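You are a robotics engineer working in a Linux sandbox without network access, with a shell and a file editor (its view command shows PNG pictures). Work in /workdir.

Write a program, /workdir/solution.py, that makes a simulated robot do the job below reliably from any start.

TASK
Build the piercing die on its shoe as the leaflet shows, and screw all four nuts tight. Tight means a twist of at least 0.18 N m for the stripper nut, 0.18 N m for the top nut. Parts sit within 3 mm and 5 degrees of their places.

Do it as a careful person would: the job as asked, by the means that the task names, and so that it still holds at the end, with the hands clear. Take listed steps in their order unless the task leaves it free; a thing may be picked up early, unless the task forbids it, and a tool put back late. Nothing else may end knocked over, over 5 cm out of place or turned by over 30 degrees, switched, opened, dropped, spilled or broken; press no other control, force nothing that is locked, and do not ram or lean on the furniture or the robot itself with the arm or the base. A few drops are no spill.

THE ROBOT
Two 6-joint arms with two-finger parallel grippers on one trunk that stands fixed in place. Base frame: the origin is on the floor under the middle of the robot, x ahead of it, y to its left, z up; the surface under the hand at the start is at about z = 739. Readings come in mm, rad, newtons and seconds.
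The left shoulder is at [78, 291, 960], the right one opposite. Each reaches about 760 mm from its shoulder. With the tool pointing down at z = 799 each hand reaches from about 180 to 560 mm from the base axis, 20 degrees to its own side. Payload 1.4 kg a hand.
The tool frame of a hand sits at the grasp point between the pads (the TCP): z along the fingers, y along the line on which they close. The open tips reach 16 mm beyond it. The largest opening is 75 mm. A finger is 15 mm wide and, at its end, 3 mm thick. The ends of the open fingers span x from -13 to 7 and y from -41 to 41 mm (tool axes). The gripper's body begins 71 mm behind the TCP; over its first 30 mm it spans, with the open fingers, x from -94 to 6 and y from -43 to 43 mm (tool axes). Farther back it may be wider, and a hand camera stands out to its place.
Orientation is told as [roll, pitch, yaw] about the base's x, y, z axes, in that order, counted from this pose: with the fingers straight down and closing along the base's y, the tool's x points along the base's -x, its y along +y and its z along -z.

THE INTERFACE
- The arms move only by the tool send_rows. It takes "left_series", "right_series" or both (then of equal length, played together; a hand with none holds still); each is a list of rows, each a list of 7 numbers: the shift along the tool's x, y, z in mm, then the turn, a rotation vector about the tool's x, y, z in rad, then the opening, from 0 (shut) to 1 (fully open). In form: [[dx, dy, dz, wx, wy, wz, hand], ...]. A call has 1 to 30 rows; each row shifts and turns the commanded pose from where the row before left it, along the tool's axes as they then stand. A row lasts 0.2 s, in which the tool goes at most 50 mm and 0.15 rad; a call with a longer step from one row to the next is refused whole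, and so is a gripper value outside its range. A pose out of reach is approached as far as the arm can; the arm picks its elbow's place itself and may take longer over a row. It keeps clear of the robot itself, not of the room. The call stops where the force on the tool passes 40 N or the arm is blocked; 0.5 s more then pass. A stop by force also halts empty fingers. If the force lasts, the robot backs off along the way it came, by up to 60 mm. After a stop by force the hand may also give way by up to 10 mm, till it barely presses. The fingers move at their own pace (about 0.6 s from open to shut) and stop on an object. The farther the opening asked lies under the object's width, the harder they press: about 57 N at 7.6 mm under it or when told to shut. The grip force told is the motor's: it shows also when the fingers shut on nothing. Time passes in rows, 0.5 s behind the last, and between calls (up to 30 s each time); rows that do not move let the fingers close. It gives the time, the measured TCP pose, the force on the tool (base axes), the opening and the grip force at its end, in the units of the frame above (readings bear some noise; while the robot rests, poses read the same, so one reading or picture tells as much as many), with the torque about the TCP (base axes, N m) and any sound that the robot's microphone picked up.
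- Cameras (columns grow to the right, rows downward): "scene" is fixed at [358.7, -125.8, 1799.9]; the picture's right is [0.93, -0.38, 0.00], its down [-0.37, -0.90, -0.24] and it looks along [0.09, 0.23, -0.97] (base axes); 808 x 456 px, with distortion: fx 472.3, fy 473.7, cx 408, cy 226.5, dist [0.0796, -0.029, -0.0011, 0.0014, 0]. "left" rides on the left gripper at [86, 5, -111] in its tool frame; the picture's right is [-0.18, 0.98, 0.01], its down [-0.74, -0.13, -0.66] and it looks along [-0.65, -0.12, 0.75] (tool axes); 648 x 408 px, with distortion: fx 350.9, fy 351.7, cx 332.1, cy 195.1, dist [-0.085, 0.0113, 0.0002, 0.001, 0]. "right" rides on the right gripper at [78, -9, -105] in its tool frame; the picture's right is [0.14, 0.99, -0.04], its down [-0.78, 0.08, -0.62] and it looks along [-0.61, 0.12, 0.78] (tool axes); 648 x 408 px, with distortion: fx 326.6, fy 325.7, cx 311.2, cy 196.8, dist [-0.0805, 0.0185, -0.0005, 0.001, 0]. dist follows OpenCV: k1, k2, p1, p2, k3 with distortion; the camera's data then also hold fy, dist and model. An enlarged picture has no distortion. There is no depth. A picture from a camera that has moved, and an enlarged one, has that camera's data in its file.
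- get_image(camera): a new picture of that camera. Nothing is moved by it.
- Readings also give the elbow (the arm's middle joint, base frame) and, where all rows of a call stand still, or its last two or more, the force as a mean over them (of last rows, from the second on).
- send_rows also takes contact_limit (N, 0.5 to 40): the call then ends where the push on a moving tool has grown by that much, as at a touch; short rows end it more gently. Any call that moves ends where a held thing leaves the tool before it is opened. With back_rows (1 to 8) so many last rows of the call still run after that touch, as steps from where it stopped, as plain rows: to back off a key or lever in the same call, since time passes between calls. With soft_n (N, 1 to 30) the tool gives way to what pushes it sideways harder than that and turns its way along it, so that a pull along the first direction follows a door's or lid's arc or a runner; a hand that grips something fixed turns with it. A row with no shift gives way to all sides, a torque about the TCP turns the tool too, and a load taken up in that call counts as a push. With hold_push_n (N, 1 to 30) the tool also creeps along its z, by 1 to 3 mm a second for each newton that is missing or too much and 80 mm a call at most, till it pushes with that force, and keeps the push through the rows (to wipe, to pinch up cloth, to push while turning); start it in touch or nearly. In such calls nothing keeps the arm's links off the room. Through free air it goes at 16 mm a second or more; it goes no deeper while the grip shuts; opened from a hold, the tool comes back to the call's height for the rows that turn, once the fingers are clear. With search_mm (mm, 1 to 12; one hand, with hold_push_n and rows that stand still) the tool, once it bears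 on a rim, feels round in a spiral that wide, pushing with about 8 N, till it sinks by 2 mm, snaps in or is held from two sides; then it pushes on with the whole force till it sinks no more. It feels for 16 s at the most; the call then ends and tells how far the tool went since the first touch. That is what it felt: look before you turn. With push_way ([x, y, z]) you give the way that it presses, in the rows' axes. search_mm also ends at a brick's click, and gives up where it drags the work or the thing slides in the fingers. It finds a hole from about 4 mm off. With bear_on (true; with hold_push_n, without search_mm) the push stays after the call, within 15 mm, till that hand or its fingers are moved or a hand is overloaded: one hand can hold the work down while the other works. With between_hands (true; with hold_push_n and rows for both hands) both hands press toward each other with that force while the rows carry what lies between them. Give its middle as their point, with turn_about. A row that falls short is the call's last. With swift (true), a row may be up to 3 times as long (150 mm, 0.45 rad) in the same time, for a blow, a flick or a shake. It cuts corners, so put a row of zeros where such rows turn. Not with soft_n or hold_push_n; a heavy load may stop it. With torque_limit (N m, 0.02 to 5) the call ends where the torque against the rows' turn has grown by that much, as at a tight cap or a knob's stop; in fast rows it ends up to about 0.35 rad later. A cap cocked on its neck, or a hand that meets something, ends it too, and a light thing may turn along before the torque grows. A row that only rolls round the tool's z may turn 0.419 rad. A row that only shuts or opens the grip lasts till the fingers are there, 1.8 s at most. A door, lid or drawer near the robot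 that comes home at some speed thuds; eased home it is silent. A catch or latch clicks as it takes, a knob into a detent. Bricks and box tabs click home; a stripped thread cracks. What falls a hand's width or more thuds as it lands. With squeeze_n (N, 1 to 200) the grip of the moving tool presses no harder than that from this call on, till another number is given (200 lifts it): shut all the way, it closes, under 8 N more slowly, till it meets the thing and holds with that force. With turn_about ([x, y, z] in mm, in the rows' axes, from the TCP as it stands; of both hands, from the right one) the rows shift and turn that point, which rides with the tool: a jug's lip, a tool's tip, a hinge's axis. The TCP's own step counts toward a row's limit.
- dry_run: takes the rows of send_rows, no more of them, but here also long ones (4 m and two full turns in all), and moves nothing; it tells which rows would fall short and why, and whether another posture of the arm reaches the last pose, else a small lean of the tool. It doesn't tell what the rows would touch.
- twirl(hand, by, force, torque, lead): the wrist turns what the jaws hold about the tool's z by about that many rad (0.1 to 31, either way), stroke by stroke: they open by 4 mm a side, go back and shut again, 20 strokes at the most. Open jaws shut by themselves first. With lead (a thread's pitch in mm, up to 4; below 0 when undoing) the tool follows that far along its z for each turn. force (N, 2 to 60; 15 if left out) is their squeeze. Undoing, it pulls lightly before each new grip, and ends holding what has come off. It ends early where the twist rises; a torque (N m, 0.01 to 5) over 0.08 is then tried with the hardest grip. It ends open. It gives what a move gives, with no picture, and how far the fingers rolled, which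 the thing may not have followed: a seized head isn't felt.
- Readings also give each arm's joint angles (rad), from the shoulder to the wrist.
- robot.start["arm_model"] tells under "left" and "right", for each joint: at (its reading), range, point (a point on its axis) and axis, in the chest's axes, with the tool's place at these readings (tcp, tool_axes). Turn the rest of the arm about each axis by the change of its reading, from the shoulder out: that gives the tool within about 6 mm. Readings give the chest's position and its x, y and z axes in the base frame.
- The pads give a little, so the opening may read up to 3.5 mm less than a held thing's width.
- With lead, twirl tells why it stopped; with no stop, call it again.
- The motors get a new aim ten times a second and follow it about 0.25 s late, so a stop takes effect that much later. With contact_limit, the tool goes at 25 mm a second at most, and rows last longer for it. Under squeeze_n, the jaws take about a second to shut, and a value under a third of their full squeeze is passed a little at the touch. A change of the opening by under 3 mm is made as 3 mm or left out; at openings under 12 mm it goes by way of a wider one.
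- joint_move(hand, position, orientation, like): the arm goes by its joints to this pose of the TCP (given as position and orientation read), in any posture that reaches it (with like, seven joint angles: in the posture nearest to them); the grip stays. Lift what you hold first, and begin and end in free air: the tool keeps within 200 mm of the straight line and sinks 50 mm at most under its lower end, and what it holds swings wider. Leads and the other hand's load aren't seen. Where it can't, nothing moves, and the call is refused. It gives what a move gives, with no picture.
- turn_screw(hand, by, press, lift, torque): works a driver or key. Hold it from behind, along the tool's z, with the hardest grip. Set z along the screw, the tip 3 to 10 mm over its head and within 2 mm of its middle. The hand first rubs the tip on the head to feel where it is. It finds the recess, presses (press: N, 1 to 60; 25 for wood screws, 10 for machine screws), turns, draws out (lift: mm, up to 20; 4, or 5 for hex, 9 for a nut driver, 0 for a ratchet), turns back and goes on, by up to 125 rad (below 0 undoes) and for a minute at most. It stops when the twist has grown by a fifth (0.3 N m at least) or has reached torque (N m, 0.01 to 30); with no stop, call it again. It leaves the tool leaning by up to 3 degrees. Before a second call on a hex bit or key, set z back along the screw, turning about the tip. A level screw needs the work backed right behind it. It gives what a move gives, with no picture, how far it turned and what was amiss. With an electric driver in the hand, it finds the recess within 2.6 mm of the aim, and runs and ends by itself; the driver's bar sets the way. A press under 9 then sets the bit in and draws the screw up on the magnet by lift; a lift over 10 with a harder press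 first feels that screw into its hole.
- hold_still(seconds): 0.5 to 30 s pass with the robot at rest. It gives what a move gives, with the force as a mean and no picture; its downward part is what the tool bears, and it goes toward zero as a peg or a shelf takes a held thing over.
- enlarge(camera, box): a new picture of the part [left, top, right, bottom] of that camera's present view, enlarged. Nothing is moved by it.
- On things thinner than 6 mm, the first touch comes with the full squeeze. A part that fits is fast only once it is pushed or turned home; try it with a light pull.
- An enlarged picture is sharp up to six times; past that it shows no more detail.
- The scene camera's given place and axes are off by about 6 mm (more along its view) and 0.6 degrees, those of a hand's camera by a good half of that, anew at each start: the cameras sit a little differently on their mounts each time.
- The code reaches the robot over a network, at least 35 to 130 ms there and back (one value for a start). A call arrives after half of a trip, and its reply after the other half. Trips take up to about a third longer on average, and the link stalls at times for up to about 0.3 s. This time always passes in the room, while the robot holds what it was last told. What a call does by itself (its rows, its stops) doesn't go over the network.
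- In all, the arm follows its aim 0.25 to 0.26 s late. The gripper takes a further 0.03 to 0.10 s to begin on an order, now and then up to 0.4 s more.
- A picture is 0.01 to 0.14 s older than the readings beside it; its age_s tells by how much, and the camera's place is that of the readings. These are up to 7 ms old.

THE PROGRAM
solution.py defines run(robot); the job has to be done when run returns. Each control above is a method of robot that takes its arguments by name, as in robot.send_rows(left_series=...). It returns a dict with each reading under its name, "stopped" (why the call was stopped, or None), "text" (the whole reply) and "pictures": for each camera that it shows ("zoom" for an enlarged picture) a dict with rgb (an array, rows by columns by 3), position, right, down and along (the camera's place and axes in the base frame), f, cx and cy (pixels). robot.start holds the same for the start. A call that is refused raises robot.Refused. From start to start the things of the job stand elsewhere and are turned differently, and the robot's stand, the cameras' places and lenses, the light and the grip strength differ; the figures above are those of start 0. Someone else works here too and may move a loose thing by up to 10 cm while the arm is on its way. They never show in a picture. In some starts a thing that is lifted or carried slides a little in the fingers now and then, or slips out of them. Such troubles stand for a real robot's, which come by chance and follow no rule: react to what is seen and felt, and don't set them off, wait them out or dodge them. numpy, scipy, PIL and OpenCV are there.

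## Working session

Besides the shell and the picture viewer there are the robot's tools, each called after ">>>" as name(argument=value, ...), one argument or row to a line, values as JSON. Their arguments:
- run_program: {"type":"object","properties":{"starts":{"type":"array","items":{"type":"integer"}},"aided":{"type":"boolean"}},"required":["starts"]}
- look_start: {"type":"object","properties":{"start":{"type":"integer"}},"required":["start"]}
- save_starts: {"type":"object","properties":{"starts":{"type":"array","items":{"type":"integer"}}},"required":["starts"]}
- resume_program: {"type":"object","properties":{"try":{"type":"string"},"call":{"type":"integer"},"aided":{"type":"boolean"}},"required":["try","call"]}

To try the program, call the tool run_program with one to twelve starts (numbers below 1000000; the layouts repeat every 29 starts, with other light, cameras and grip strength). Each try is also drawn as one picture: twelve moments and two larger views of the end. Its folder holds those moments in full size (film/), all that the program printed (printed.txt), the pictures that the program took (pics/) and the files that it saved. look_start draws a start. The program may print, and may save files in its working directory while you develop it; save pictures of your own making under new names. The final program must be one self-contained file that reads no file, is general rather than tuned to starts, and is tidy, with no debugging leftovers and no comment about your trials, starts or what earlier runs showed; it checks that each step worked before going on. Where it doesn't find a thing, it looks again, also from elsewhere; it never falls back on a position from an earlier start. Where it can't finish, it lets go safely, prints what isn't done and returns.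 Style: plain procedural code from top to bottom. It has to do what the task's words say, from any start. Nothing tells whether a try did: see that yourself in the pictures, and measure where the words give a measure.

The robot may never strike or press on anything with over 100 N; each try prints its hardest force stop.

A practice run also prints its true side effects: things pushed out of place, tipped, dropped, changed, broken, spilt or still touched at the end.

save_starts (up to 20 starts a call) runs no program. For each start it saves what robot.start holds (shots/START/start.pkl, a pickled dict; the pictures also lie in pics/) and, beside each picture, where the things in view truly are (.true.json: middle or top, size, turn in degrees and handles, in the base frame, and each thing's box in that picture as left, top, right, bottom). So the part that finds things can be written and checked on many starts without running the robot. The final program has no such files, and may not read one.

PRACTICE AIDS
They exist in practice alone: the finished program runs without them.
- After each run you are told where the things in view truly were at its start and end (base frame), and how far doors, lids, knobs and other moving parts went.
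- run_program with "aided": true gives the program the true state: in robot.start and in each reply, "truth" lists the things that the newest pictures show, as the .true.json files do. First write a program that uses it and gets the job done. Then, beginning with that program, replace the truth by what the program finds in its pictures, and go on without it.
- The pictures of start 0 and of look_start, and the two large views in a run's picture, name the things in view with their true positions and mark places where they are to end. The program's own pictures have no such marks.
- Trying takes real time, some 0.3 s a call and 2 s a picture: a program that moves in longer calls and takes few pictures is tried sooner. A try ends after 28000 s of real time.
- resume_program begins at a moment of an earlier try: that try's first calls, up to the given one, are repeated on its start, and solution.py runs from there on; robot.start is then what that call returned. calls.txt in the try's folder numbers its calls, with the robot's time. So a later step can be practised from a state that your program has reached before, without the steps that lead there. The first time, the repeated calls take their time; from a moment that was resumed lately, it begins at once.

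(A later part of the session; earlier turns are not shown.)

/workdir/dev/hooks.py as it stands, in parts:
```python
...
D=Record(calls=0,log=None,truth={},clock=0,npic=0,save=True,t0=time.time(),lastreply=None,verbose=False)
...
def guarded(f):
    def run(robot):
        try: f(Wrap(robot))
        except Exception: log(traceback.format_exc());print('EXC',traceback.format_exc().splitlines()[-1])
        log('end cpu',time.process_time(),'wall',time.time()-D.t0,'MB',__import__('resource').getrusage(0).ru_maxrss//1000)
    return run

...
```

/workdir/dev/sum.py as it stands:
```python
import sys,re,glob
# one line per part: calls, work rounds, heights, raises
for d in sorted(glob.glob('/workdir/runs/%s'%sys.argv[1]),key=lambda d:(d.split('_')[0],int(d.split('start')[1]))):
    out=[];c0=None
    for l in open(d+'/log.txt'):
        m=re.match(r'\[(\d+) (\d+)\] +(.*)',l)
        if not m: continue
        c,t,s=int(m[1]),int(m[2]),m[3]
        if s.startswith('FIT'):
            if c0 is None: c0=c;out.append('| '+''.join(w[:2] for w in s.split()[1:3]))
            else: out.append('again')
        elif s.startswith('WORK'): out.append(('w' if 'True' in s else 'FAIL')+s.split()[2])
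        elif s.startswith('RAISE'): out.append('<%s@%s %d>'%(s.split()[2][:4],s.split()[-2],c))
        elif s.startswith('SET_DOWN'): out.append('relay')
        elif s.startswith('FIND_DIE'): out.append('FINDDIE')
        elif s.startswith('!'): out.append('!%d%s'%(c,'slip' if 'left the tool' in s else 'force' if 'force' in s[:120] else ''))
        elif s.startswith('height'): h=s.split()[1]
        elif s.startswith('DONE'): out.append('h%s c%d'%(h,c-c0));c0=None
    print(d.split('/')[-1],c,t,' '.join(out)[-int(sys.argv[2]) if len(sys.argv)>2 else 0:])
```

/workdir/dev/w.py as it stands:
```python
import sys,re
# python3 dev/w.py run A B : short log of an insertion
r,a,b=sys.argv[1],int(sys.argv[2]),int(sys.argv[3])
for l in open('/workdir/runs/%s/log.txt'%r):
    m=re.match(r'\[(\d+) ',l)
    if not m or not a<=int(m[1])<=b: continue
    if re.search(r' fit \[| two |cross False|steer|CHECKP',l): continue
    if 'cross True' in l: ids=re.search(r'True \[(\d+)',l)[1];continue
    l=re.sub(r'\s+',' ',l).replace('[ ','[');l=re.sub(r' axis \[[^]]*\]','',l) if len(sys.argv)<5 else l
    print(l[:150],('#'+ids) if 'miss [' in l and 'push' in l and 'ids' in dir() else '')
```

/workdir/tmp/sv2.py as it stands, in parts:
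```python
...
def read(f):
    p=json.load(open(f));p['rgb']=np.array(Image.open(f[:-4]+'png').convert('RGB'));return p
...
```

```bash
cd /workdir && cp -r src tmp/src_043 && cat > solution.py <<'EOF'
SRC='/workdir/tmp/src_043'
exec(open('/workdir/dev/hooks.py').read())
D.limit=10000
run=guarded(job)
EOF
```

```text
(no output)
```

>>> run_program(
  starts=[20,21,22,23,24,25,26,27,28,90,94,106],
  aided=true,
)

```text
start 20: the program ran to its end; ended at 653 s after 438 calls; force stops 0; side effects: none; picture: runs/043_start20/film.png
truly, at the start (base frame, mm): die shoe middle [400.0, 103.0, 773.0], turned -90.0 degrees; stripper plate middle [387.0, -88.0, 767.0], turned 54.0 degrees; punch plate middle [551.0, 202.0, 765.0], turned 97.0 degrees; backing plate middle [285.0, 188.0, 758.0], turned -83.0 degrees; die button middle [574.0, -138.0, 756.0], turned 99.0 degrees; strip guide middle [312.0, 98.0, 753.0], turned -23.0 degrees; guide pillar middle [386.0, 377.0, 803.0], turned 133.0 degrees; die spring middle [384.0, 567.0, 773.0], turned -133.0 degrees; headed punch middle [528.0, -16.0, 786.0], turned 0.0 degrees; die button middle [284.0, 400.0, 756.0], turned 68.0 degrees; strip guide middle [356.0, 491.0, 753.0], turned -152.0 degrees; guide pillar middle [390.0, 322.0, 803.0], turned 139.0 degrees; die spring middle [295.0, -52.0, 773.0], turned 136.0 degrees; headed punch middle [527.0, -68.0, 786.0], turned 77.0 degrees; stripper nut middle [189.0, 260.0, 755.0], turned 179.0 degrees; top nut middle [232.0, 145.0, 755.0], turned -68.0 degrees
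truly, at the end (base frame, mm): die shoe middle [401.0, 104.0, 773.0], turned -91.0 degrees; stripper plate middle [401.0, 103.0, 786.0], turned -91.0 degrees; punch plate middle [551.0, 202.0, 765.0], turned 97.0 degrees; backing plate middle [285.0, 188.0, 758.0], turned -83.0 degrees; die button middle [401.0, 91.0, 770.0], turned 148.0 degrees; guide pillar middle [386.0, 377.0, 803.0], turned 133.0 degrees; headed punch middle [528.0, -16.0, 786.0], turned 0.0 degrees; die button middle [401.0, 116.0, 770.0], turned -124.0 degrees; strip guide middle [401.0, 140.0, 776.0], turned 89.0 degrees; guide pillar middle [390.0, 322.0, 803.0], turned 139.0 degrees; die spring middle [295.0, -52.0, 773.0], turned 136.0 degrees; headed punch middle [527.0, -68.0, 786.0], turned 77.0 degrees; stripper nut middle [189.0, 260.0, 755.0], turned 179.0 degrees; top nut middle [232.0, 145.0, 755.0], turned -68.0 degrees; stripper nut middle [401.0, 140.0, 797.0], turned -33.0 degrees; top nut middle [275.0, -236.0, 755.0], turned -79.0 degrees
Stopped because no stripper nut can be reached. Not fitted: 1 x stripper nut, 2 x guide pillar, 2 x die spring, 1 x punch plate, 2 x headed punch, 1 x backing plate, 2 x top nut.

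start 21: the program ran to its end; ended at 1831 s after 1200 calls; force stops 0; side effects: none; picture: runs/043_start21/film.png
truly, at the start (base frame, mm): die shoe middle [443.0, 109.0, 759.0], turned 0.0 degrees; stripper plate middle [506.0, 230.0, 756.0], turned -90.0 degrees; punch plate middle [588.0, 30.0, 752.0], turned -93.0 degrees; backing plate middle [387.0, -142.0, 746.0], turned -95.0 degrees; die button middle [345.0, 165.0, 744.0], turned -32.0 degrees; strip guide middle [457.0, 420.0, 741.0], turned -33.0 degrees; guide pillar middle [616.0, 316.0, 788.0], turned -126.0 degrees; die spring middle [421.0, -46.0, 760.0], turned -106.0 degrees; headed punch middle [491.0, -26.0, 772.0], turned 114.0 degrees; die button middle [358.0, 249.0, 744.0], turned 85.0 degrees; strip guide middle [558.0, -123.0, 741.0], turned -5.0 degrees; guide pillar middle [609.0, 265.0, 788.0], turned -9.0 degrees; die spring middle [298.0, 37.0, 760.0], turned -12.0 degrees; headed punch middle [475.0, -72.0, 772.0], turned 163.0 degrees; stripper nut middle [457.0, 294.0, 743.0], turned 53.0 degrees; top nut middle [685.0, 296.0, 743.0], turned 127.0 degrees
truly, at the end (base frame, mm): die shoe middle [443.0, 109.0, 759.0], turned 0.0 degrees; stripper plate middle [444.0, 109.0, 772.0], turned -1.0 degrees; punch plate middle [443.0, 109.0, 822.0], turned 178.0 degrees; backing plate middle [443.0, 109.0, 830.0], turned -2.0 degrees; strip guide middle [478.0, 109.0, 762.0], turned -1.0 degrees; guide pillar middle [380.0, 110.0, 784.0], turned -122.0 degrees; guide pillar middle [507.0, 108.0, 784.0], turned -23.0 degrees; stripper nut middle [478.0, 109.0, 782.0], turned -88.0 degrees; top nut middle [409.0, 110.0, 838.0], turned -84.0 degrees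; top nut middle [478.0, 108.0, 838.0], turned 154.0 degrees; flanged bush middle [363.0, -550.0, 750.0], turned 107.0 degrees; clamp nut middle [434.0, 498.0, 743.0], turned 142.0 degrees; nylon roller middle [275.0, -678.0, 751.0], turned -128.0 degrees; slotted strap middle [404.0, 651.0, 742.0], turned -68.0 degrees; address label middle [503.0, -644.0, 811.0], turned -95.0 degrees; vee pulley middle [361.0, -702.0, 749.0], turned -55.0 degrees
The die is built and its four nuts are tight.

start 22: the program ran to its end; ended at 1824 s after 1215 calls; force stops 0; side effects: none; picture: runs/043_start22/film.png
truly, at the start (base frame, mm): die shoe middle [372.0, -8.0, 772.0], turned 127.0 degrees; stripper plate middle [472.0, 159.0, 767.0], turned 70.0 degrees; punch plate middle [546.0, -82.0, 765.0], turned 93.0 degrees; backing plate middle [285.0, -373.0, 758.0], turned -73.0 degrees; die button middle [294.0, -220.0, 756.0], turned 6.0 degrees; strip guide middle [456.0, 312.0, 754.0], turned 171.0 degrees; guide pillar middle [549.0, 199.0, 801.0], turned -101.0 degrees; die spring middle [617.0, 330.0, 773.0], turned -180.0 degrees; headed punch middle [444.0, -225.0, 785.0], turned 161.0 degrees; die button middle [359.0, 154.0, 756.0], turned 173.0 degrees; strip guide middle [512.0, -349.0, 754.0], turned 20.0 degrees; guide pillar middle [545.0, 146.0, 801.0], turned 59.0 degrees; die spring middle [602.0, -368.0, 773.0], turned -155.0 degrees; headed punch middle [451.0, -274.0, 785.0], turned 38.0 degrees; stripper nut middle [280.0, -103.0, 755.0], turned 7.0 degrees; top nut middle [506.0, 94.0, 755.0], turned 130.0 degrees
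truly, at the end (base frame, mm): die shoe middle [372.0, -9.0, 772.0], turned 127.0 degrees; stripper plate middle [372.0, -9.0, 784.0], turned 127.0 degrees; punch plate middle [372.0, -9.0, 836.0], turned 126.0 degrees; backing plate middle [372.0, -9.0, 844.0], turned -54.0 degrees; strip guide middle [350.0, 19.0, 775.0], turned 127.0 degrees; guide pillar middle [410.0, -61.0, 797.0], turned -175.0 degrees; die spring middle [333.0, 43.0, 794.0], turned 109.0 degrees; strip guide middle [393.0, -37.0, 775.0], turned 127.0 degrees; guide pillar middle [333.0, 43.0, 797.0], turned 18.0 degrees; top nut middle [392.0, -38.0, 852.0], turned 69.0 degrees; top nut middle [351.0, 19.0, 852.0], turned 173.0 degrees; clamp nut middle [371.0, 440.0, 755.0], turned 75.0 degrees; slotted strap middle [369.0, 524.0, 755.0], turned -116.0 degrees; stepped packer middle [494.0, 485.0, 771.0], turned -43.0 degrees; flanged bush middle [352.0, -639.0, 763.0], turned 89.0 degrees; punch block middle [448.0, -250.0, 762.0], turned -81.0 degrees
The die is built and its four nuts are tight.

start 23: the program ran to its end; ended at 2524 s after 1463 calls; force stops 0; side effects: none; picture: runs/043_start23/film.png
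truly, at the start (base frame, mm): die shoe middle [356.0, -18.0, 765.0], turned 31.0 degrees; stripper plate middle [384.0, -165.0, 762.0], turned -142.0 degrees; punch plate middle [536.0, -70.0, 758.0], turned -103.0 degrees; backing plate middle [431.0, 165.0, 751.0], turned 91.0 degrees; die button middle [604.0, 209.0, 749.0], turned 82.0 degrees; strip guide middle [281.0, -332.0, 747.0], turned -78.0 degrees; guide pillar middle [521.0, 247.0, 793.0], turned -23.0 degrees; die spring middle [299.0, 308.0, 766.0], turned 89.0 degrees; headed punch middle [514.0, -224.0, 778.0], turned 146.0 degrees; die button middle [255.0, 90.0, 749.0], turned -150.0 degrees; strip guide middle [322.0, 203.0, 747.0], turned 120.0 degrees; guide pillar middle [498.0, 201.0, 793.0], turned -16.0 degrees; die spring middle [519.0, -380.0, 766.0], turned -163.0 degrees; headed punch middle [487.0, -263.0, 778.0], turned 153.0 degrees; stripper nut middle [241.0, 301.0, 748.0], turned 105.0 degrees; top nut middle [333.0, 74.0, 748.0], turned 63.0 degrees
truly, at the end (base frame, mm): die shoe middle [355.0, -18.0, 765.0], turned 31.0 degrees; stripper plate middle [355.0, -18.0, 777.0], turned -148.0 degrees; punch plate middle [354.0, -19.0, 827.0], turned -148.0 degrees; backing plate middle [354.0, -19.0, 835.0], turned -148.0 degrees; die button middle [345.0, -24.0, 763.0], turned 5.0 degrees; strip guide middle [326.0, -36.0, 768.0], turned 31.0 degrees; guide pillar middle [301.0, -52.0, 790.0], turned 103.0 degrees; die spring middle [409.0, 14.0, 787.0], turned -148.0 degrees; headed punch middle [345.0, -25.0, 803.0], turned -14.0 degrees; die button middle [365.0, -12.0, 763.0], turned 151.0 degrees; strip guide middle [385.0, -1.0, 768.0], turned -149.0 degrees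; guide pillar middle [409.0, 14.0, 790.0], turned 95.0 degrees; die spring middle [301.0, -52.0, 787.0], turned -40.0 degrees; headed punch middle [364.0, -13.0, 803.0], turned -170.0 degrees; stripper nut middle [326.0, -36.0, 788.0], turned 167.0 degrees; top nut middle [212.0, 58.0, 748.0], turned 63.0 degrees
Stopped because the top nut keeps getting lost. Not fitted: 1 x top nut.

start 24: the program ran to its end; ended at 2182 s after 1606 calls; force stops 0; side effects: none; picture: runs/043_start24/film.png
truly, at the start (base frame, mm): die shoe middle [382.0, -19.0, 765.0], turned 171.0 degrees; stripper plate middle [452.0, -292.0, 761.0], turned -173.0 degrees; punch plate middle [526.0, -15.0, 758.0], turned -55.0 degrees; backing plate middle [438.0, 234.0, 752.0], turned -91.0 degrees; die button middle [617.0, 329.0, 750.0], turned -39.0 degrees; strip guide middle [391.0, 106.0, 747.0], turned 69.0 degrees; guide pillar middle [501.0, 173.0, 794.0], turned 44.0 degrees; die spring middle [561.0, 264.0, 766.0], turned 48.0 degrees; headed punch middle [504.0, -170.0, 778.0], turned 145.0 degrees; die button middle [271.0, 110.0, 750.0], turned 32.0 degrees; strip guide middle [383.0, 358.0, 747.0], turned -150.0 degrees; guide pillar middle [498.0, 121.0, 794.0], turned -120.0 degrees; die spring middle [378.0, -331.0, 766.0], turned -76.0 degrees; headed punch middle [506.0, -218.0, 778.0], turned 18.0 degrees; stripper nut middle [258.0, -59.0, 749.0], turned -87.0 degrees; top nut middle [504.0, 242.0, 749.0], turned 94.0 degrees
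truly, at the end (base frame, mm): die shoe middle [350.0, -51.0, 765.0], turned -180.0 degrees; stripper plate middle [350.0, -51.0, 778.0], turned -180.0 degrees; punch plate middle [350.0, -51.0, 828.0], turned -1.0 degrees; backing plate middle [349.0, -51.0, 836.0], turned -1.0 degrees; guide pillar middle [413.0, -51.0, 790.0], turned 23.0 degrees; die spring middle [286.0, -50.0, 787.0], turned 36.0 degrees; strip guide middle [385.0, -51.0, 768.0], turned -179.0 degrees; guide pillar middle [286.0, -50.0, 790.0], turned -1.0 degrees; die spring middle [414.0, -51.0, 787.0], turned 24.0 degrees; top nut middle [315.0, -50.0, 844.0], turned 89.0 degrees; top nut middle [384.0, -52.0, 844.0], turned -80.0 degrees; clamp nut middle [393.0, 561.0, 749.0], turned 120.0 degrees; stripper rest middle [478.0, -301.0, 750.0], turned 167.0 degrees; flanged bush middle [368.0, -646.0, 756.0], turned -130.0 degrees; address label middle [469.0, -666.0, 817.0], turned -95.0 degrees; nylon roller middle [300.0, -703.0, 757.0], turned -46.0 degrees
The die is built and its four nuts are tight.

start 25: the program ran to its end; ended at 1924 s after 1300 calls; force stops 0; side effects: none; picture: runs/043_start25/film.png
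truly, at the start (base frame, mm): die shoe middle [476.0, 72.0, 759.0], turned -80.0 degrees; stripper plate middle [352.0, -203.0, 755.0], turned -179.0 degrees; punch plate middle [616.0, 119.0, 752.0], turned 77.0 degrees; backing plate middle [504.0, 280.0, 744.0], turned 82.0 degrees; die button middle [360.0, 192.0, 742.0], turned -88.0 degrees; strip guide middle [485.0, -159.0, 740.0], turned 10.0 degrees; guide pillar middle [659.0, 313.0, 790.0], turned -138.0 degrees; die spring middle [442.0, 371.0, 760.0], turned -30.0 degrees; headed punch middle [666.0, -77.0, 773.0], turned 92.0 degrees; die button middle [364.0, 102.0, 742.0], turned 18.0 degrees; strip guide middle [402.0, 331.0, 740.0], turned 56.0 degrees; guide pillar middle [676.0, 260.0, 790.0], turned 52.0 degrees; die spring middle [678.0, -205.0, 760.0], turned -96.0 degrees; headed punch middle [649.0, -127.0, 773.0], turned 7.0 degrees; stripper nut middle [328.0, 244.0, 741.0], turned 127.0 degrees; top nut middle [535.0, 477.0, 741.0], turned -29.0 degrees
truly, at the end (base frame, mm): die shoe middle [476.0, 72.0, 759.0], turned -80.0 degrees; stripper plate middle [476.0, 72.0, 773.0], turned 99.0 degrees; punch plate middle [476.0, 73.0, 827.0], turned 98.0 degrees; backing plate middle [476.0, 74.0, 836.0], turned 98.0 degrees; strip guide middle [470.0, 110.0, 763.0], turned -81.0 degrees; guide pillar middle [487.0, 5.0, 786.0], turned 179.0 degrees; die button middle [474.0, 85.0, 757.0], turned -33.0 degrees; strip guide middle [482.0, 36.0, 763.0], turned -80.0 degrees; guide pillar middle [465.0, 141.0, 786.0], turned -25.0 degrees; die spring middle [465.0, 141.0, 783.0], turned 35.0 degrees; headed punch middle [478.0, 60.0, 801.0], turned 53.0 degrees; stripper nut middle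 [482.0, 35.0, 784.0], turned -36.0 degrees; top nut middle [471.0, 111.0, 845.0], turned -149.0 degrees; stripper nut middle [470.0, 110.0, 784.0], turned -49.0 degrees; top nut middle [481.0, 36.0, 845.0], turned -80.0 degrees; nylon roller middle [382.0, -580.0, 751.0], turned -139.0 degrees
The die is built and its four nuts are tight.

start 26: the program ran to its end; ended at 1825 s after 1179 calls; force stops 0; side effects: none; picture: runs/043_start26/film.png
truly, at the start (base frame, mm): die shoe middle [421.0, -62.0, 767.0], turned -120.0 degrees; stripper plate middle [426.0, 178.0, 760.0], turned -103.0 degrees; punch plate middle [573.0, -70.0, 759.0], turned 86.0 degrees; backing plate middle [262.0, -320.0, 752.0], turned -8.0 degrees; die button middle [321.0, -249.0, 750.0], turned -39.0 degrees; strip guide middle [316.0, 155.0, 747.0], turned 73.0 degrees; guide pillar middle [509.0, 161.0, 799.0], turned -137.0 degrees; die spring middle [305.0, 107.0, 768.0], turned -167.0 degrees; headed punch middle [480.0, -282.0, 781.0], turned -37.0 degrees; die button middle [573.0, 192.0, 750.0], turned -138.0 degrees; strip guide middle [373.0, 66.0, 747.0], turned 37.0 degrees; guide pillar middle [525.0, 105.0, 799.0], turned -34.0 degrees; die spring middle [273.0, -395.0, 768.0], turned 79.0 degrees; headed punch middle [472.0, -334.0, 781.0], turned -154.0 degrees; stripper nut middle [295.0, 7.0, 749.0], turned -28.0 degrees; top nut middle [326.0, -34.0, 749.0], turned -176.0 degrees
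truly, at the end (base frame, mm): die shoe middle [421.0, -63.0, 767.0], turned -121.0 degrees; stripper plate middle [421.0, -63.0, 780.0], turned 59.0 degrees; punch plate middle [421.0, -63.0, 836.0], turned 58.0 degrees; backing plate middle [420.0, -63.0, 845.0], turned 58.0 degrees; strip guide middle [402.0, -95.0, 770.0], turned 59.0 degrees; guide pillar middle [457.0, -3.0, 794.0], turned -139.0 degrees; die spring middle [457.0, -2.0, 791.0], turned 152.0 degrees; headed punch middle [414.0, -74.0, 810.0], turned 177.0 degrees; strip guide middle [441.0, -30.0, 770.0], turned 60.0 degrees; guide pillar middle [385.0, -123.0, 794.0], turned -94.0 degrees; die spring middle [385.0, -123.0, 791.0], turned -131.0 degrees; headed punch middle [427.0, -52.0, 810.0], turned 80.0 degrees; stripper nut middle [402.0, -95.0, 792.0], turned 16.0 degrees; top nut middle [441.0, -30.0, 854.0], turned -133.0 degrees; stripper nut middle [441.0, -30.0, 792.0], turned -168.0 degrees; top nut middle [401.0, -96.0, 854.0], turned -30.0 degrees
The die is built and its four nuts are tight.

start 27: the program ran to its end; ended at 1685 s after 1176 calls; force stops 0; side effects: none; picture: runs/043_start27/film.png
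truly, at the start (base frame, mm): die shoe middle [391.0, 121.0, 767.0], turned 15.0 degrees; stripper plate middle [392.0, 282.0, 763.0], turned -101.0 degrees; punch plate middle [569.0, 28.0, 759.0], turned 73.0 degrees; backing plate middle [277.0, 5.0, 753.0], turned 103.0 degrees; die button middle [618.0, 280.0, 751.0], turned -134.0 degrees; strip guide middle [440.0, -7.0, 748.0], turned -171.0 degrees; guide pillar middle [567.0, 354.0, 796.0], turned -32.0 degrees; die spring middle [355.0, -16.0, 767.0], turned -51.0 degrees; headed punch middle [459.0, -119.0, 780.0], turned -165.0 degrees; die button middle [278.0, -106.0, 751.0], turned -56.0 degrees; strip guide middle [572.0, -277.0, 748.0], turned -112.0 degrees; guide pillar middle [554.0, 303.0, 796.0], turned -31.0 degrees; die spring middle [408.0, -271.0, 767.0], turned -89.0 degrees; headed punch middle [472.0, -167.0, 780.0], turned -66.0 degrees; stripper nut middle [385.0, -71.0, 750.0], turned 40.0 degrees; top nut middle [431.0, 390.0, 750.0], turned 46.0 degrees
truly, at the end (base frame, mm): die shoe middle [390.0, 122.0, 767.0], turned 14.0 degrees; stripper plate middle [390.0, 122.0, 779.0], turned -166.0 degrees; punch plate middle [389.0, 122.0, 831.0], turned -167.0 degrees; backing plate middle [390.0, 122.0, 840.0], turned -167.0 degrees; die button middle [378.0, 119.0, 764.0], turned -141.0 degrees; guide pillar middle [326.0, 106.0, 792.0], turned -31.0 degrees; guide pillar middle [453.0, 137.0, 792.0], turned -41.0 degrees; top nut middle [424.0, 130.0, 848.0], turned 100.0 degrees; stripper nut middle [425.0, 131.0, 790.0], turned -29.0 degrees; top nut middle [355.0, 114.0, 848.0], turned -42.0 degrees; flanged bush middle [330.0, -527.0, 757.0], turned 61.0 degrees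; nylon roller middle [252.0, -593.0, 759.0], turned -55.0 degrees; clamp nut middle [325.0, 586.0, 750.0], turned 143.0 degrees; stripper rest middle [407.0, 285.0, 751.0], turned -63.0 degrees; address label middle [489.0, -610.0, 818.0], turned -91.0 degrees; vee pulley middle [315.0, -688.0, 756.0], turned -129.0 degrees
The die is built and its four nuts are tight.

start 28: the program ran to its end; ended at 2568 s after 1471 calls; force stops 0; side effects: none; picture: runs/043_start28/film.png
truly, at the start (base frame, mm): die shoe middle [406.0, 121.0, 766.0], turned 102.0 degrees; stripper plate middle [566.0, -206.0, 761.0], turned 177.0 degrees; punch plate middle [629.0, 47.0, 759.0], turned -84.0 degrees; backing plate middle [504.0, 251.0, 752.0], turned -108.0 degrees; die button middle [424.0, 259.0, 750.0], turned 115.0 degrees; strip guide middle [315.0, 301.0, 747.0], turned 127.0 degrees; guide pillar middle [618.0, 266.0, 795.0], turned 42.0 degrees; die spring middle [391.0, 520.0, 767.0], turned -114.0 degrees; headed punch middle [633.0, -101.0, 779.0], turned 45.0 degrees; die button middle [567.0, 74.0, 750.0], turned 162.0 degrees; strip guide middle [457.0, 310.0, 747.0], turned -20.0 degrees; guide pillar middle [584.0, 225.0, 795.0], turned 158.0 degrees; die spring middle [457.0, -39.0, 767.0], turned 62.0 degrees; headed punch middle [627.0, -150.0, 779.0], turned -6.0 degrees; stripper nut middle [378.0, -8.0, 749.0], turned -45.0 degrees; top nut middle [471.0, 20.0, 749.0], turned 135.0 degrees
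truly, at the end (base frame, mm): die shoe middle [406.0, 121.0, 766.0], turned 102.0 degrees; stripper plate middle [406.0, 122.0, 778.0], turned -77.0 degrees; punch plate middle [406.0, 122.0, 829.0], turned 102.0 degrees; backing plate middle [406.0, 123.0, 838.0], turned 102.0 degrees; guide pillar middle [392.0, 185.0, 791.0], turned -35.0 degrees; guide pillar middle [420.0, 59.0, 791.0], turned 68.0 degrees; top nut middle [399.0, 157.0, 849.0], turned -134.0 degrees; top nut middle [413.0, 88.0, 846.0], turned 97.0 degrees; nylon roller middle [429.0, -536.0, 757.0], turned -135.0 degrees; stepped packer middle [458.0, 598.0, 765.0], turned -42.0 degrees; flanged bush middle [551.0, -531.0, 756.0], turned -142.0 degrees; slotted strap middle [381.0, 724.0, 748.0], turned -115.0 degrees; vee pulley middle [520.0, -651.0, 756.0], turned -81.0 degrees; pillar block middle [601.0, 246.0, 756.0], turned -129.0 degrees; stripper rest middle [566.0, -206.0, 750.0], turned 177.0 degrees; tee bolt middle [468.0, 757.0, 776.0], turned -99.0 degrees
Stopped because a top nut is not to be found. Not fitted: 1 x top nut.

start 90: the program ran to its end; ended at 1991 s after 1391 calls; force stops 0; side effects: none; picture: runs/043_start90/film.png
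truly, at the start (base frame, mm): die shoe middle [490.0, 39.0, 767.0], turned 86.0 degrees; stripper plate middle [344.0, -201.0, 763.0], turned -71.0 degrees; punch plate middle [594.0, 10.0, 760.0], turned -105.0 degrees; backing plate middle [481.0, 255.0, 752.0], turned -85.0 degrees; die button middle [638.0, -67.0, 750.0], turned -170.0 degrees; strip guide middle [360.0, 68.0, 748.0], turned -47.0 degrees; guide pillar middle [628.0, 240.0, 798.0], turned -27.0 degrees; die spring middle [692.0, 315.0, 768.0], turned -149.0 degrees; headed punch middle [606.0, -169.0, 781.0], turned 49.0 degrees; die button middle [370.0, 287.0, 750.0], turned 123.0 degrees; strip guide middle [331.0, 343.0, 748.0], turned 77.0 degrees; guide pillar middle [628.0, 183.0, 798.0], turned 141.0 degrees; die spring middle [401.0, -89.0, 768.0], turned 1.0 degrees; headed punch middle [617.0, -220.0, 781.0], turned 43.0 degrees; stripper nut middle [373.0, 180.0, 749.0], turned -159.0 degrees; top nut middle [334.0, -279.0, 749.0], turned 76.0 degrees
truly, at the end (base frame, mm): die shoe middle [492.0, 39.0, 767.0], turned 86.0 degrees; stripper plate middle [492.0, 39.0, 780.0], turned -93.0 degrees; punch plate middle [492.0, 40.0, 835.0], turned 85.0 degrees; backing plate middle [491.0, 40.0, 844.0], turned -95.0 degrees; guide pillar middle [497.0, 108.0, 794.0], turned -114.0 degrees; die button middle [492.0, 52.0, 765.0], turned 66.0 degrees; strip guide middle [494.0, 76.0, 771.0], turned 86.0 degrees; guide pillar middle [486.0, -29.0, 794.0], turned 100.0 degrees; die spring middle [497.0, 108.0, 791.0], turned -15.0 degrees; top nut middle [488.0, 2.0, 852.0], turned 157.0 degrees; top nut middle [495.0, 77.0, 852.0], turned -3.0 degrees; clamp nut middle [395.0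, 529.0, 749.0], turned 75.0 degrees; stripper rest middle [348.0, -207.0, 750.0], turned -69.0 degrees; nylon roller middle [310.0, -672.0, 758.0], turned -102.0 degrees; flanged bush middle [464.0, -591.0, 756.0], turned -67.0 degrees; slotted strap middle [452.0, 625.0, 748.0], turned -71.0 degrees
The die is built and its four nuts are tight.

start 94: the program ran to its end; ended at 1934 s after 1327 calls; force stops 0; side effects: none; picture: runs/043_start94/film.png
truly, at the start (base frame, mm): die shoe middle [418.0, 79.0, 760.0], turned 173.0 degrees; stripper plate middle [411.0, 192.0, 755.0], turned -73.0 degrees; punch plate middle [536.0, 138.0, 753.0], turned 106.0 degrees; backing plate middle [423.0, -136.0, 746.0], turned 48.0 degrees; die button middle [356.0, -14.0, 744.0], turned -29.0 degrees; strip guide middle [308.0, 212.0, 742.0], turned -45.0 degrees; guide pillar middle [557.0, 409.0, 788.0], turned -98.0 degrees; die spring middle [306.0, 377.0, 761.0], turned 24.0 degrees; headed punch middle [536.0, -93.0, 772.0], turned -174.0 degrees; die button middle [333.0, -180.0, 744.0], turned -94.0 degrees; strip guide middle [274.0, 317.0, 742.0], turned 74.0 degrees; guide pillar middle [577.0, 362.0, 788.0], turned 148.0 degrees; die spring middle [292.0, -123.0, 761.0], turned 122.0 degrees; headed punch middle [552.0, -137.0, 772.0], turned 166.0 degrees; stripper nut middle [294.0, 66.0, 743.0], turned -1.0 degrees; top nut middle [236.0, 515.0, 743.0], turned 79.0 degrees
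truly, at the end (base frame, mm): 
The die is built and its four nuts are tight.

start 106: the program ran to its end; ended at 1943 s after 1336 calls; force stops 0; side effects: none; picture: runs/043_start106/film.png
truly, at the start (base frame, mm): die shoe middle [283.0, 177.0, 761.0], turned -28.0 degrees; stripper plate middle [411.0, 302.0, 757.0], turned -80.0 degrees; punch plate middle [472.0, 158.0, 754.0], turned -148.0 degrees; backing plate middle [319.0, -274.0, 748.0], turned 29.0 degrees; die button middle [350.0, 308.0, 746.0], turned -84.0 degrees; strip guide middle [364.0, -159.0, 743.0], turned 178.0 degrees; guide pillar middle [477.0, 365.0, 789.0], turned -69.0 degrees; die spring middle [222.0, 355.0, 762.0], turned -125.0 degrees; headed punch middle [481.0, -12.0, 774.0], turned -99.0 degrees; die button middle [470.0, 50.0, 746.0], turned -94.0 degrees; strip guide middle [568.0, 278.0, 743.0], turned -87.0 degrees; guide pillar middle [494.0, 317.0, 789.0], turned -167.0 degrees; die spring middle [433.0, -277.0, 762.0], turned -176.0 degrees; headed punch middle [491.0, -58.0, 774.0], turned 149.0 degrees; stripper nut middle [485.0, -225.0, 745.0], turned -44.0 degrees; top nut middle [202.0, 313.0, 745.0], turned 122.0 degrees
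truly, at the end (base frame, mm): die shoe middle [297.0, 162.0, 761.0], turned -26.0 degrees; stripper plate middle [297.0, 162.0, 773.0], turned -27.0 degrees; punch plate middle [296.0, 162.0, 822.0], turned 152.0 degrees; backing plate middle [296.0, 162.0, 831.0], turned -28.0 degrees; die button middle [307.0, 157.0, 759.0], turned -72.0 degrees; strip guide middle [266.0, 177.0, 764.0], turned 154.0 degrees; guide pillar middle [352.0, 134.0, 786.0], turned 172.0 degrees; die spring middle [352.0, 134.0, 783.0], turned -93.0 degrees; strip guide middle [327.0, 147.0, 764.0], turned 153.0 degrees; guide pillar middle [241.0, 191.0, 785.0], turned 61.0 degrees; die spring middle [241.0, 191.0, 783.0], turned -6.0 degrees; top nut middle [266.0, 178.0, 838.0], turned -162.0 degrees; top nut middle [326.0, 146.0, 838.0], turned -20.0 degrees; clamp nut middle [265.0, 549.0, 745.0], turned 128.0 degrees; stepped packer middle [385.0, 581.0, 759.0], turned -29.0 degrees; flanged bush middle [407.0, -580.0, 752.0], turned -66.0 degrees
The die is built and its four nuts are tight.
```

```bash
cd /workdir; python3 dev/sum.py '043*' 900
```

```text
043_start20 438 653 | dibu w17 h0.42 c43 | dibu w21 h0.16 c53 | stgu w21 h-0.14 c49 | stgu w12 h0.08 c32 | stpl w12 h-0.39 c33 | stnu w8 h0.48 c100 | stnu <Unfi@choose_grasp 437> again <Unfi@choose_grasp 437> again <Unfi@choose_grasp 437> again <Unfi@choose_grasp 437> again <Unfi@choose_grasp 437> again <Unfi@choose_grasp 437> <Unfi@build 437>
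043_start21 1200 1831 | dibu w13 h-0.08 c39 | dibu w15 h-0.14 c43 | stgu w19 h0.2 c38 | stgu w13 h0.18 c36 | stpl w12 h0.12 c36 | stnu w12 h-0.14 c116 | stnu w13 !549 h-0.39 c119 | gupi w17 h1.26 c40 | gupi w13 h1.01 c34 | disp w16 h-2.8 c36 | disp w15 h5.83 c37 | pupl relay w12 h0.19 c57 | hepu w20 h1.21 c48 | hepu w18 <Unfi@inspect 859> again w9 h0.79 c85 | bapl <Miss@locate 895> again w11 h0.58 c42 | tonu relay w8 h0.41 c135 | tonu relay w13 h0.4 c131
043_start22 1215 1824 | dibu w12 h-0.22 c40 | dibu w15 h-0.07 c43 | stgu w12 h-0.1 c32 | stgu w12 h-0.18 c33 | stpl w12 h0.38 c33 | stnu w8 h-0.35 c211 | stnu w8 h-0.57 c123 | gupi w16 h0.14 c40 | gupi w21 h0.76 c44 | disp w16 h3.16 c38 | disp w16 h0.48 c38 | pupl w15 h-0.49 c40 | hepu w21 h1.0 c48 | hepu w25 h0.84 c52 | bapl w14 h0.3 c34 | tonu w9 h0.46 c122 | tonu w8 h0.44 c116
043_start23 1463 2524  h-0.52 c51 | stnu w12 h-0.58 c105 | stnu w12 h-0.02 c104 | gupi FAIL12 w13 h0.42 c54 | gupi w18 h-0.89 c41 | disp w15 h1.83 c34 | disp w15 h0.75 c36 | pupl w11 h1.18 c35 | hepu w16 h0.43 c41 | hepu w17 h0.42 c42 | bapl w11 h0.61 c33 | tonu w17 w12 h0.35 c127 | tonu w17 w12 !1092 <Miss@height_on_axis 1102> again <Miss@locate 1122> again <Miss@locate 1143> again <Miss@locate 1166> again <Miss@locate 1196> again <Miss@locate 1206> again <Miss@locate 1216> again <Miss@locate 1226> again <Miss@locate 1239> again <Miss@locate 1265> again <Miss@locate 1274> again <Miss@locate 1284> again <Miss@locate 1296> again <Miss@locate 1308> again <Miss@locate 1321> again <Miss@locate 1336> again <Miss@locate 1347> again <Miss@locate 1359> again <Miss@locate 1369> again <Miss@locate 1379> again <Miss@locate 1398> again <Miss@locate 1410> again <Miss@locate 1437> again <Miss@locate 1462> <Unfi@build 1462>
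043_start24 1606 2182 | dibu w12 h0.13 c42 | dibu FAIL45 FAIL8 w11 h0.05 c111 | stgu w15 h0.23 c35 | stgu w15 h-0.4 c34 | stpl w14 h0.4 c35 | stnu w13 h0.1 c107 | stnu w12 <Unfi@screw_down 706> again h0.19 c371 | gupi w24 h0.95 c49 | gupi w17 h0.84 c39 | disp w16 h0.09 c36 | disp w16 h-2.47 c39 | pupl relay w11 h-0.35 c56 | hepu w17 h0.71 c44 | hepu w25 h0.37 c53 | bapl w11 h0.36 c33 | tonu w8 h0.73 c143 | tonu w9 !1454slip <Unfi@screw_down 1462> again FINDDIE <Miss@locate 1467> again h1.26 c251
043_start25 1300 1924 | dibu w22 h-0.18 c52 | dibu <Miss@locate 183> again w28 h-0.03 c65 | stgu w12 h0.02 c31 | stgu relay w12 h0.25 c57 | stpl relay w11 h0.08 c54 | stnu w8 !493 h0.18 c112 | stnu w8 h-0.6 c126 | gupi w14 h0.62 c41 | gupi w14 h-0.52 c41 | disp w16 h0.36 c36 | disp relay w17 h0.44 c73 | pupl relay w13 h-0.11 c57 | hepu w15 <Unfi@inspect 919> again w8 h0.89 c79 | hepu w32 h0.09 c73 | bapl w12 h-0.12 c33 | tonu w8 !1180 h-0.16 c128 | tonu w8 h-1.24 c114
043_start26 1179 1825 | dibu w17 h0.08 c45 | dibu w20 h0.14 c48 | stgu w12 h-0.2 c33 | stgu w12 h0.07 c38 | stpl !303slip <Miss@play 303> again w11 h0.13 c48 | stnu w12 h-0.11 c113 | stnu w8 h-0.39 c124 | gupi w14 h0.64 c38 | gupi w17 h0.62 c40 | disp w17 h1.52 c37 | disp w17 h3.57 c36 | pupl w12 h0.92 c35 | hepu w26 h0.6 c53 | hepu w41 h0.65 c67 | bapl w11 h0.04 c32 | tonu w8 h0.25 c126 | tonu <Miss@locate 1046> again w9 h0.29 c138
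043_start27 1176 1685 | dibu w30 h-0.17 c57 | dibu w25 h0.03 c49 | stgu w12 h0.14 c31 | stgu w15 h0.08 c37 | stpl w11 h-0.21 c33 | stnu w8 h-0.25 c101 | stnu w17 h-0.19 c110 | gupi w18 h0.82 c40 | gupi w22 h0.39 c49 | disp w22 h0.7 c42 | disp w16 h-1.08 c37 | pupl relay w12 h-0.05 c57 | hepu w57 h0.25 c88 | hepu w24 h0.13 c51 | bapl w11 h0.61 c35 | tonu w13 h0.4 c105 | tonu w36 h0.31 c126
043_start28 1471 2568 | dibu w17 h-0.45 c43 | dibu w11 h0.17 c40 | stgu w16 h-0.15 c36 | stgu w15 h0.3 c36 | stpl w11 h-0.24 c35 | stnu w12 h0.01 c116 | stnu w9 h-0.26 c112 | gupi w14 h0.43 c37 | gupi w14 h1.7 c39 | disp w16 h4.96 c36 | disp w15 h-1.43 c37 | pupl relay w12 h0.84 c62 | hepu w17 h0.22 c47 | hepu w17 h0.19 c43 | bapl w11 h0.79 c34 | tonu <Miss@locate 884> again w9 h0.01 c120 | tonu w16 <Miss@height_on_axis 1069> <Unfi@seek 1147> <Unfi@seek 1229> <Unfi@seek 1310> <Unfi@seek 1390> <Unfi@seek 1470> <Unfi@build 1470>
043_start90 1391 1991 | dibu w24 h-0.07 c53 | dibu relay w16 h-0.17 c67 | stgu w12 h0.08 c33 | stgu w12 h0.08 c32 | stpl w12 h0.26 c32 | stnu w9 h0.59 c121 | stnu w12 h0.09 c146 | gupi w18 h0.83 c41 | gupi w14 h0.71 c37 | disp w17 h1.45 c36 | disp relay w19 h-2.72 c63 | pupl relay w15 h0.5 c57 | hepu FAIL8 w20 h0.58 c64 | hepu w17 h0.33 c42 | bapl w16 h0.34 c39 | tonu w12 h0.59 c161 | tonu FAIL64 w9 h0.73 c239
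043_start94 1327 1934 | dibu w18 h-0.27 c47 | dibu w31 h0.12 c58 | stgu w12 h0.18 c34 | stgu w12 h0.0 c32 | stpl w11 h0.22 c31 | stnu w12 h-0.16 c151 | stnu <Miss@locate 484> again w12 h-0.18 c175 | gupi w18 h-1.13 c43 | gupi w14 h0.36 c38 | disp w16 h0.03 c37 | disp w16 h0.42 c40 | pupl w11 h-0.27 c34 | hepu w40 h0.53 c74 | hepu FAIL8 w20 h0.39 c61 | bapl w15 h0.78 c36 | tonu w8 h0.31 c120 | tonu w8 !1247 !1252 !1255 !1256 !1257 <Miss@height_on_axis 1263> again <Miss@nut_on_stud 1275> again h0.43 c188
043_start106 1336 1943 | dibu w17 h-0.26 c41 | dibu w18 h-0.24 c43 | stgu w15 h-0.26 c35 | stgu w13 h0.17 c34 | stpl w11 h0.13 c33 | stnu w12 h-0.27 c147 | stnu w18 !508 !515 !523 !530 !537 !545 !552 !559 !567 !574 !581 !588 !596 !603 !610 !617 !624 !631 !637 !644 !651 !657 !664 !679 !686 <Unfi@inspect 701> again h-0.41 c307 | gupi w14 h-1.02 c35 | gupi w14 h1.63 c36 | disp w16 h0.04 c36 | disp w19 h1.3 c42 | pupl w11 h0.43 c34 | hepu w33 h0.74 c61 | hepu w15 h0.46 c42 | bapl w13 h0.46 c33 | tonu w8 h0.17 c121 | tonu w8 w4 h0.01 c130
```

```bash
cd /workdir && python3 dev/w.py 043_start23 1030 1125 | cut -c1-230
```

```text
[1030 1602] stroke 0.55 60 twist 0.490 F [1.12 0.62 0.01]  
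[1031 1603] tight  
[1032 1606] travel right (391,-7,898 y-10 t15) miss [1.1 -0.7 -1.2 -0.5 -0. 0.2]  
[1035 1606] height 0.35 739  
[1035 1606] DONE top nut 36 wall 4255  
[1035 1606] FIT top nut -36  
[1035 1606] GRIP top nut(336,77,-0.0 y-0 l0) left cost 1.15 take (336,78,755 y50 t0) give (334,-32,850 y51 t0)  
[1036 1611] travel right (270,-430,965 y-29 t9) miss [1. -0. -1.1 -0.1 -0.4 -0.1]  
[1037 1615] travel left (336,78,794 y50 t0) miss [0.4 -1.5 0.4 -0.4 0.2 -0.2]  
[1044 1621] gripped 23.5 of 24.49 top nut(333,77,0.8 y0 l0)  
[1047 1626] travel left (334,-32,875 y51 t1) miss [0.3 1.7 -0.3 0.1 0.3 -0.3]  
[1049 1626] LOOKOUT (360,-197,990 y90 t43) worker (334,-30,875 y51 t1) cpu 0.09  
[1050 1631] travel right (360,-197,990 y90 t43) miss [-0.4 -0.5 -3. -0.2 0.3 0. ]  
[1054 1633] miss [-0.8 -0. -14.6 1.6 -2.7 -0.4] push 0.0 ERR [0.3 1. -0.3] tilt 1  #754
[1058 1636] miss [3.4 0.4 -6.7 1.4 -3.5 -0.1] push 7.86 ERR [0.2 1.6 -0.3] tilt 0  #760
[1063 1640] miss [-0. -0.9 -4.5 1.9 -3. 1.7] push 8.07 ERR [0.6 0.9 -1.4] tilt 1  #766
[1067 1643] miss [-0. -0.2 -6. 7.8 -5. 2.2] push 5.42 ERR [1.1 0.4 -0. ] tilt 7  #772
[1067 1643] WORK True 17  
[1067 1643] inserted  
[1068 1648] travel right (270,-430,965 y-29 t9) miss [-0.3 1.1 -0.4 0.4 -0.1 0.3]  
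[1072 1654] miss [-0.3 0.2 -9.1 2.2 -9.8 93.6] push -1.3 ERR [0.6 -0.5 -0.9] tilt 7  #772
[1072 1654] LOOKOUT (219,-205,1064 y50 t34) worker (332,-34,860 y-40 t3) cpu 0.1  
[1073 1659] travel right (219,-205,1064 y50 t34) miss [-0.4 -0.2 0.4 -0.2 -0.2 0. ]  
[1077 1664] miss [2.7 0.8 -6.8 0. 5.3 1.6] push 6.66 ERR [0.1 0.5 0.8] tilt 7  #780
[1081 1667] miss [-1.2 -1.1 -5.4 7.2 -0.9 2. ] push 6.2 ERR [1.1 1.7 -0.6] tilt 6  #786
[1085 1670] miss [0.2 1. -6.5 5.8 -1. 3. ] push 9.13 ERR [0.7 1.5 -0.5] tilt 5  #792
[1085 1670] WORK True 12  
[1085 1670] inserted  
[1086 1674] travel right (270,-430,965 y-29 t9) miss [-0.6 1.3 -0.2 0.3 -0. 0.2]  
[1090 1680] miss [0. -2.2 -9.6 2.6 -4.4 95.3] push -2.25 ERR [1.5 -1.2 -0.3] tilt 5  #792
[1091 1682] nut started  
[1092 1683] ! send_rows None {'heard': 'thud'}  
[1094 1690] travel left (270,430,965 y29 t9) miss [-1.9 -0.4 -0. 0. -0.2 0.5]  
[1095 1696] travel right (333,-35,882 y160 t10) miss [0.3 -1.6 0.4 -0.2 0.1 -0.4]  
[1102 1699] RAISE height_on_axis Missing top nut at height_on_axis 406  
[1104 1701] TRUTH top nut [([212.0, 58.0, 748.0], 0)]  
[1104 1701] SEEK top nut top nut(331,-35,94.0 y3 l1)  
[1105 1706] travel right (318,-53,900 y30 t5) miss [1.8 0.4 -0.2 -0.1 -0.2 -0.1]  
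[1106 1706] lying [] 799  
[1107 1715] travel right (430,-55,900 y20 t10) miss [1.7 -0.3 0.7 -0.2 -0.2 -0.5]  
[1108 1715] cand top nut (391,1,93.2 y-0 l1) w11 s1.000  
[1108 1715] lying [] 800  
[1109 1725] travel right (270,-430,965 y-29 t9) miss [1.1 -0.9 0.1 -0.1 -0.2 0.5]  
[1110 1728] travel left (369,94,900 y-20 t0) miss [-0.2 -0.6 0.8 -0.3 0.1 -0.1]  
[1111 1728] cand top nut (390,4,91.6 y0 l0) w4 s1.000 (387,7,105.0 y-0 l179) w1 s1.000  
[1111 1728] lying [] 801  
[1112 1737] travel left (238,72,900 y-70 t0) miss [-1.2 -1.1 -0. -0.5 0.1 0.3]  
[1113 1737] cand top nut (215,59,0.0 y0 l0) w14 s1.000 (216,67,12.1 y-90 l90) w1 s1.000  
[1113 1737] lying ['top nut(215,59,0.0 y0 l0)', 'top nut(216,67,12.1 y-90 l90)'] 814  
[1114 1741] travel left (216,58,808 y-100 t20) miss [0.2 1.6 -0.5 0.5 -0.2 0.4]  
[1115 1741] cand top nut (214,58,0.0 y0 l1) w25 s1.000 (215,52,12.1 y84 l90) w2 s1.000 (213,54,13.4 y0 l178) w1 s1.000  
[1115 1741] lying ['top nut(214,58,0.0 y0 l1)', 'top nut(215,52,12.1 y84 l90)', 'top nut(213,54,13.4 y0 l178)'] 827  
[1115 1741] SEEK found top nut(214,58,-0.0 y0 l0)  
[1115 1741] FIT top nut -36  
[1115 1741] GRIP top nut(214,58,-0.0 y0 l0) right cost 2.31 take (217,58,755 y0 t10) give (329,-32,849 y133 t10)  
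[1116 1748] travel left (270,430,965 y29 t9) miss [-0.8 -0.7 -0.5 -0.1 -0. -0. ]  
[1117 1753] travel right (217,58,794 y0 t10) miss [0. 0.5 1. 0.4 -0.1 0.1]  
[1122 1758] RAISE grip_part Missing top nut at locate 78  
[1123 1758] TRUTH top nut [([212.0, 58.0, 748.0], 0)]  
[1123 1758] SEEK top nut top nut(217,59,0.3 y0 l0)  
[1124 1763] travel right (270,-430,965 y-29 t9) miss [0.6 -0.4 -1. -0.3 0. -0. ]  
[1125 1767] travel left (232,74,900 y-80 t0) miss [-0.9 0.1 0.3 0.1 -0.1 0.5]  
```

```bash
cd /workdir && grep -n "^\[11[12][0-9] " runs/043_start23/log.txt | grep -E "fit|steer" | cut -c1-200 | head -30; grep -n "^\[10[89][0-9] " runs/043_start23/log.txt | grep -E "fit|steer" | cut -c1-200 | tail -12
```

```text
1549:[1113 1737]    fit [802] top nut share 0.31 159 d [-0.48  0.18 -0.01  0.08 -0.   -0.23]
1550:[1113 1737]    fit [803] top nut share 0.2 159 d [-0.64  0.31 -0.05  0.13  0.07 -3.75]
1551:[1113 1737]    fit [804] top nut share 0.19 159 d [-1.71  0.6   0.07  0.49  0.78 -4.08]
1552:[1113 1737]    fit [805] top nut share 0.15 133 d [-0.16 -1.76  0.1  -0.01  0.13  8.69]
1553:[1113 1737]    fit [806] top nut share 0.16 126 d [ 2.02  0.47  0.07  0.24 -0.37  4.76]
1554:[1113 1737]    fit [807] top nut share 0.14 125 d [-0.8   0.23 -0.01 -0.16  0.09 -2.64]
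1555:[1113 1737]    fit [808] top nut share 0.22 124 d [-0.51 -1.52  0.03  0.56 -0.   -0.87]
1556:[1113 1737]    fit [809] top nut share 0.14 125 d [-1.88 -0.34 -0.06  0.18  0.1   0.63]
1557:[1113 1737]    fit [810] top nut share 0.14 126 d [-1.66 -0.15  0.04  0.16  0.25 -4.92]
1558:[1113 1737]    fit [811] top nut share 0.2 142 d [-0.69 -0.07  0.06 -0.    0.11  5.17]
1559:[1113 1737]    fit [812] top nut share 0.16 159 d [ 1.63  1.03  0.1   0.4  -0.64  3.37]
1560:[1113 1737]    fit [813] top nut share 0.23 160 d [ 0.26  0.95 -0.04 -0.42  0.23  2.2 ]
1564:[1115 1741]    fit [815] top nut share 0.52 108 d [-1.38  0.96  0.13  1.08 -0.15 -4.73]
1565:[1115 1741]    fit [816] top nut share 0.33 118 d [ 0.52 -0.84  0.26  0.38  0.16 -2.13]
1566:[1115 1741]    fit [817] top nut share 0.22 123 d [ -0.75   0.72  -0.07   0.09   0.1  -10.22]
1567:[1115 1741]    fit [818] top nut share 0.12 159 d [ 0.04  2.13 -0.16 -0.04 -0.45  1.46]
1568:[1115 1741]    fit [819] top nut share 0.21 158 d [ 1.13  4.08  0.13  0.24 -0.47  5.33]
1569:[1115 1741]    fit [820] top nut share 0.22 163 d [-0.06  3.2   0.08  0.61 -0.42  1.55]
1570:[1115 1741]    fit [821] top nut share 0.26 169 d [-1.71 -2.62  0.12  0.78 -0.09 -1.15]
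1571:[1115 1741]    fit [822] top nut share 0.21 160 d [-0.03  3.29  0.18  0.07  0.03 -7.5 ]
1572:[1115 1741]    fit [823] top nut share 0.16 158 d [ 0.18  2.51 -0.    0.    0.   -6.31]
1573:[1115 1741]    fit [824] top nut share 0.08 128 d [ 1.68  2.09 -0.02 -0.03 -0.3   0.98]
1574:[1115 1741]    fit [825] top nut share 0.2 122 d [-0.9   2.38  0.03  0.09 -0.21 -0.69]
1575:[1115 1741]    fit [826] top nut share 0.43 108 d [ 0.01  0.44  0.24  1.   -0.57 11.57]
1583:[1118 1753]    fit [828] top nut share 1.0 20 d [3.   1.55 0.33 0.   0.   0.  ]
1584:[1118 1753]    fit [829] top nut share 1.0 20 d [3.01 1.55 0.31 0.   0.   0.  ]
1585:[1118 1753]    fit [830] top nut share 1.0 20 d [3.01 1.56 0.3  0.   0.   0.  ]
1586:[1119 1755]    steer 1 [-0.1 -1.1 -1.2 -0.5  0.2 -0. ]
1587:[1120 1755]    fit [831] top nut share 0.0 0 d [0. 0. 0. 0. 0. 0.]
1593:[1126 1767]    fit [832] top nut share 0.25 160 d [-0.89 -0.11 -0.04 -0.06 -0.    4.34]
1501:[1080 1667]    fit [784] punch plate share 0.85 162 d [ 2.2   1.79 -3.8   0.2   0.21  0.  ]
1502:[1080 1667]    fit [785] punch plate share 0.85 162 d [ 2.2   1.78 -3.79  0.21  0.21  0.  ]
1510:[1083 1670]    fit [788] punch plate share 0.68 107 d [-0.71 -1.01 -0.55  0.34  0.01 -0.28]
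1511:[1084 1670]    fit [789] punch plate share 0.86 161 d [ 2.95  2.79 -3.25  0.18  0.34  0.29]
1512:[1084 1670]    fit [790] punch plate share 0.86 161 d [ 2.96  2.8  -3.27  0.18  0.34  0.29]
1513:[1084 1670]    fit [791] punch plate share 0.86 161 d [ 2.96  2.8  -3.26  0.18  0.33  0.28]
1524:[1089 1680]    fit [794] punch plate share 0.85 170 d [ 0.75 -0.18  1.6  -0.4  -0.29  0.72]
1526:[1090 1680]    fit [795] top nut share 0.92 86 d [-0.07  0.31 -0.02  0.92 -0.01 -0.08]
1532:[1096 1696]    fit [796] punch plate share 0.85 100 d [-0.84  0.06 -2.19  0.51  0.45 -0.31]
1533:[1096 1696]    fit [797] punch plate share 0.85 100 d [-0.84  0.06 -2.19  0.51  0.45 -0.3 ]
1534:[1096 1696]    fit [798] punch plate share 0.85 100 d [-0.83  0.06 -2.18  0.51  0.45 -0.31]
1535:[1098 1699]    steer 1 [-0.   0.3 -0.1  0.1  0.   0.5]
```

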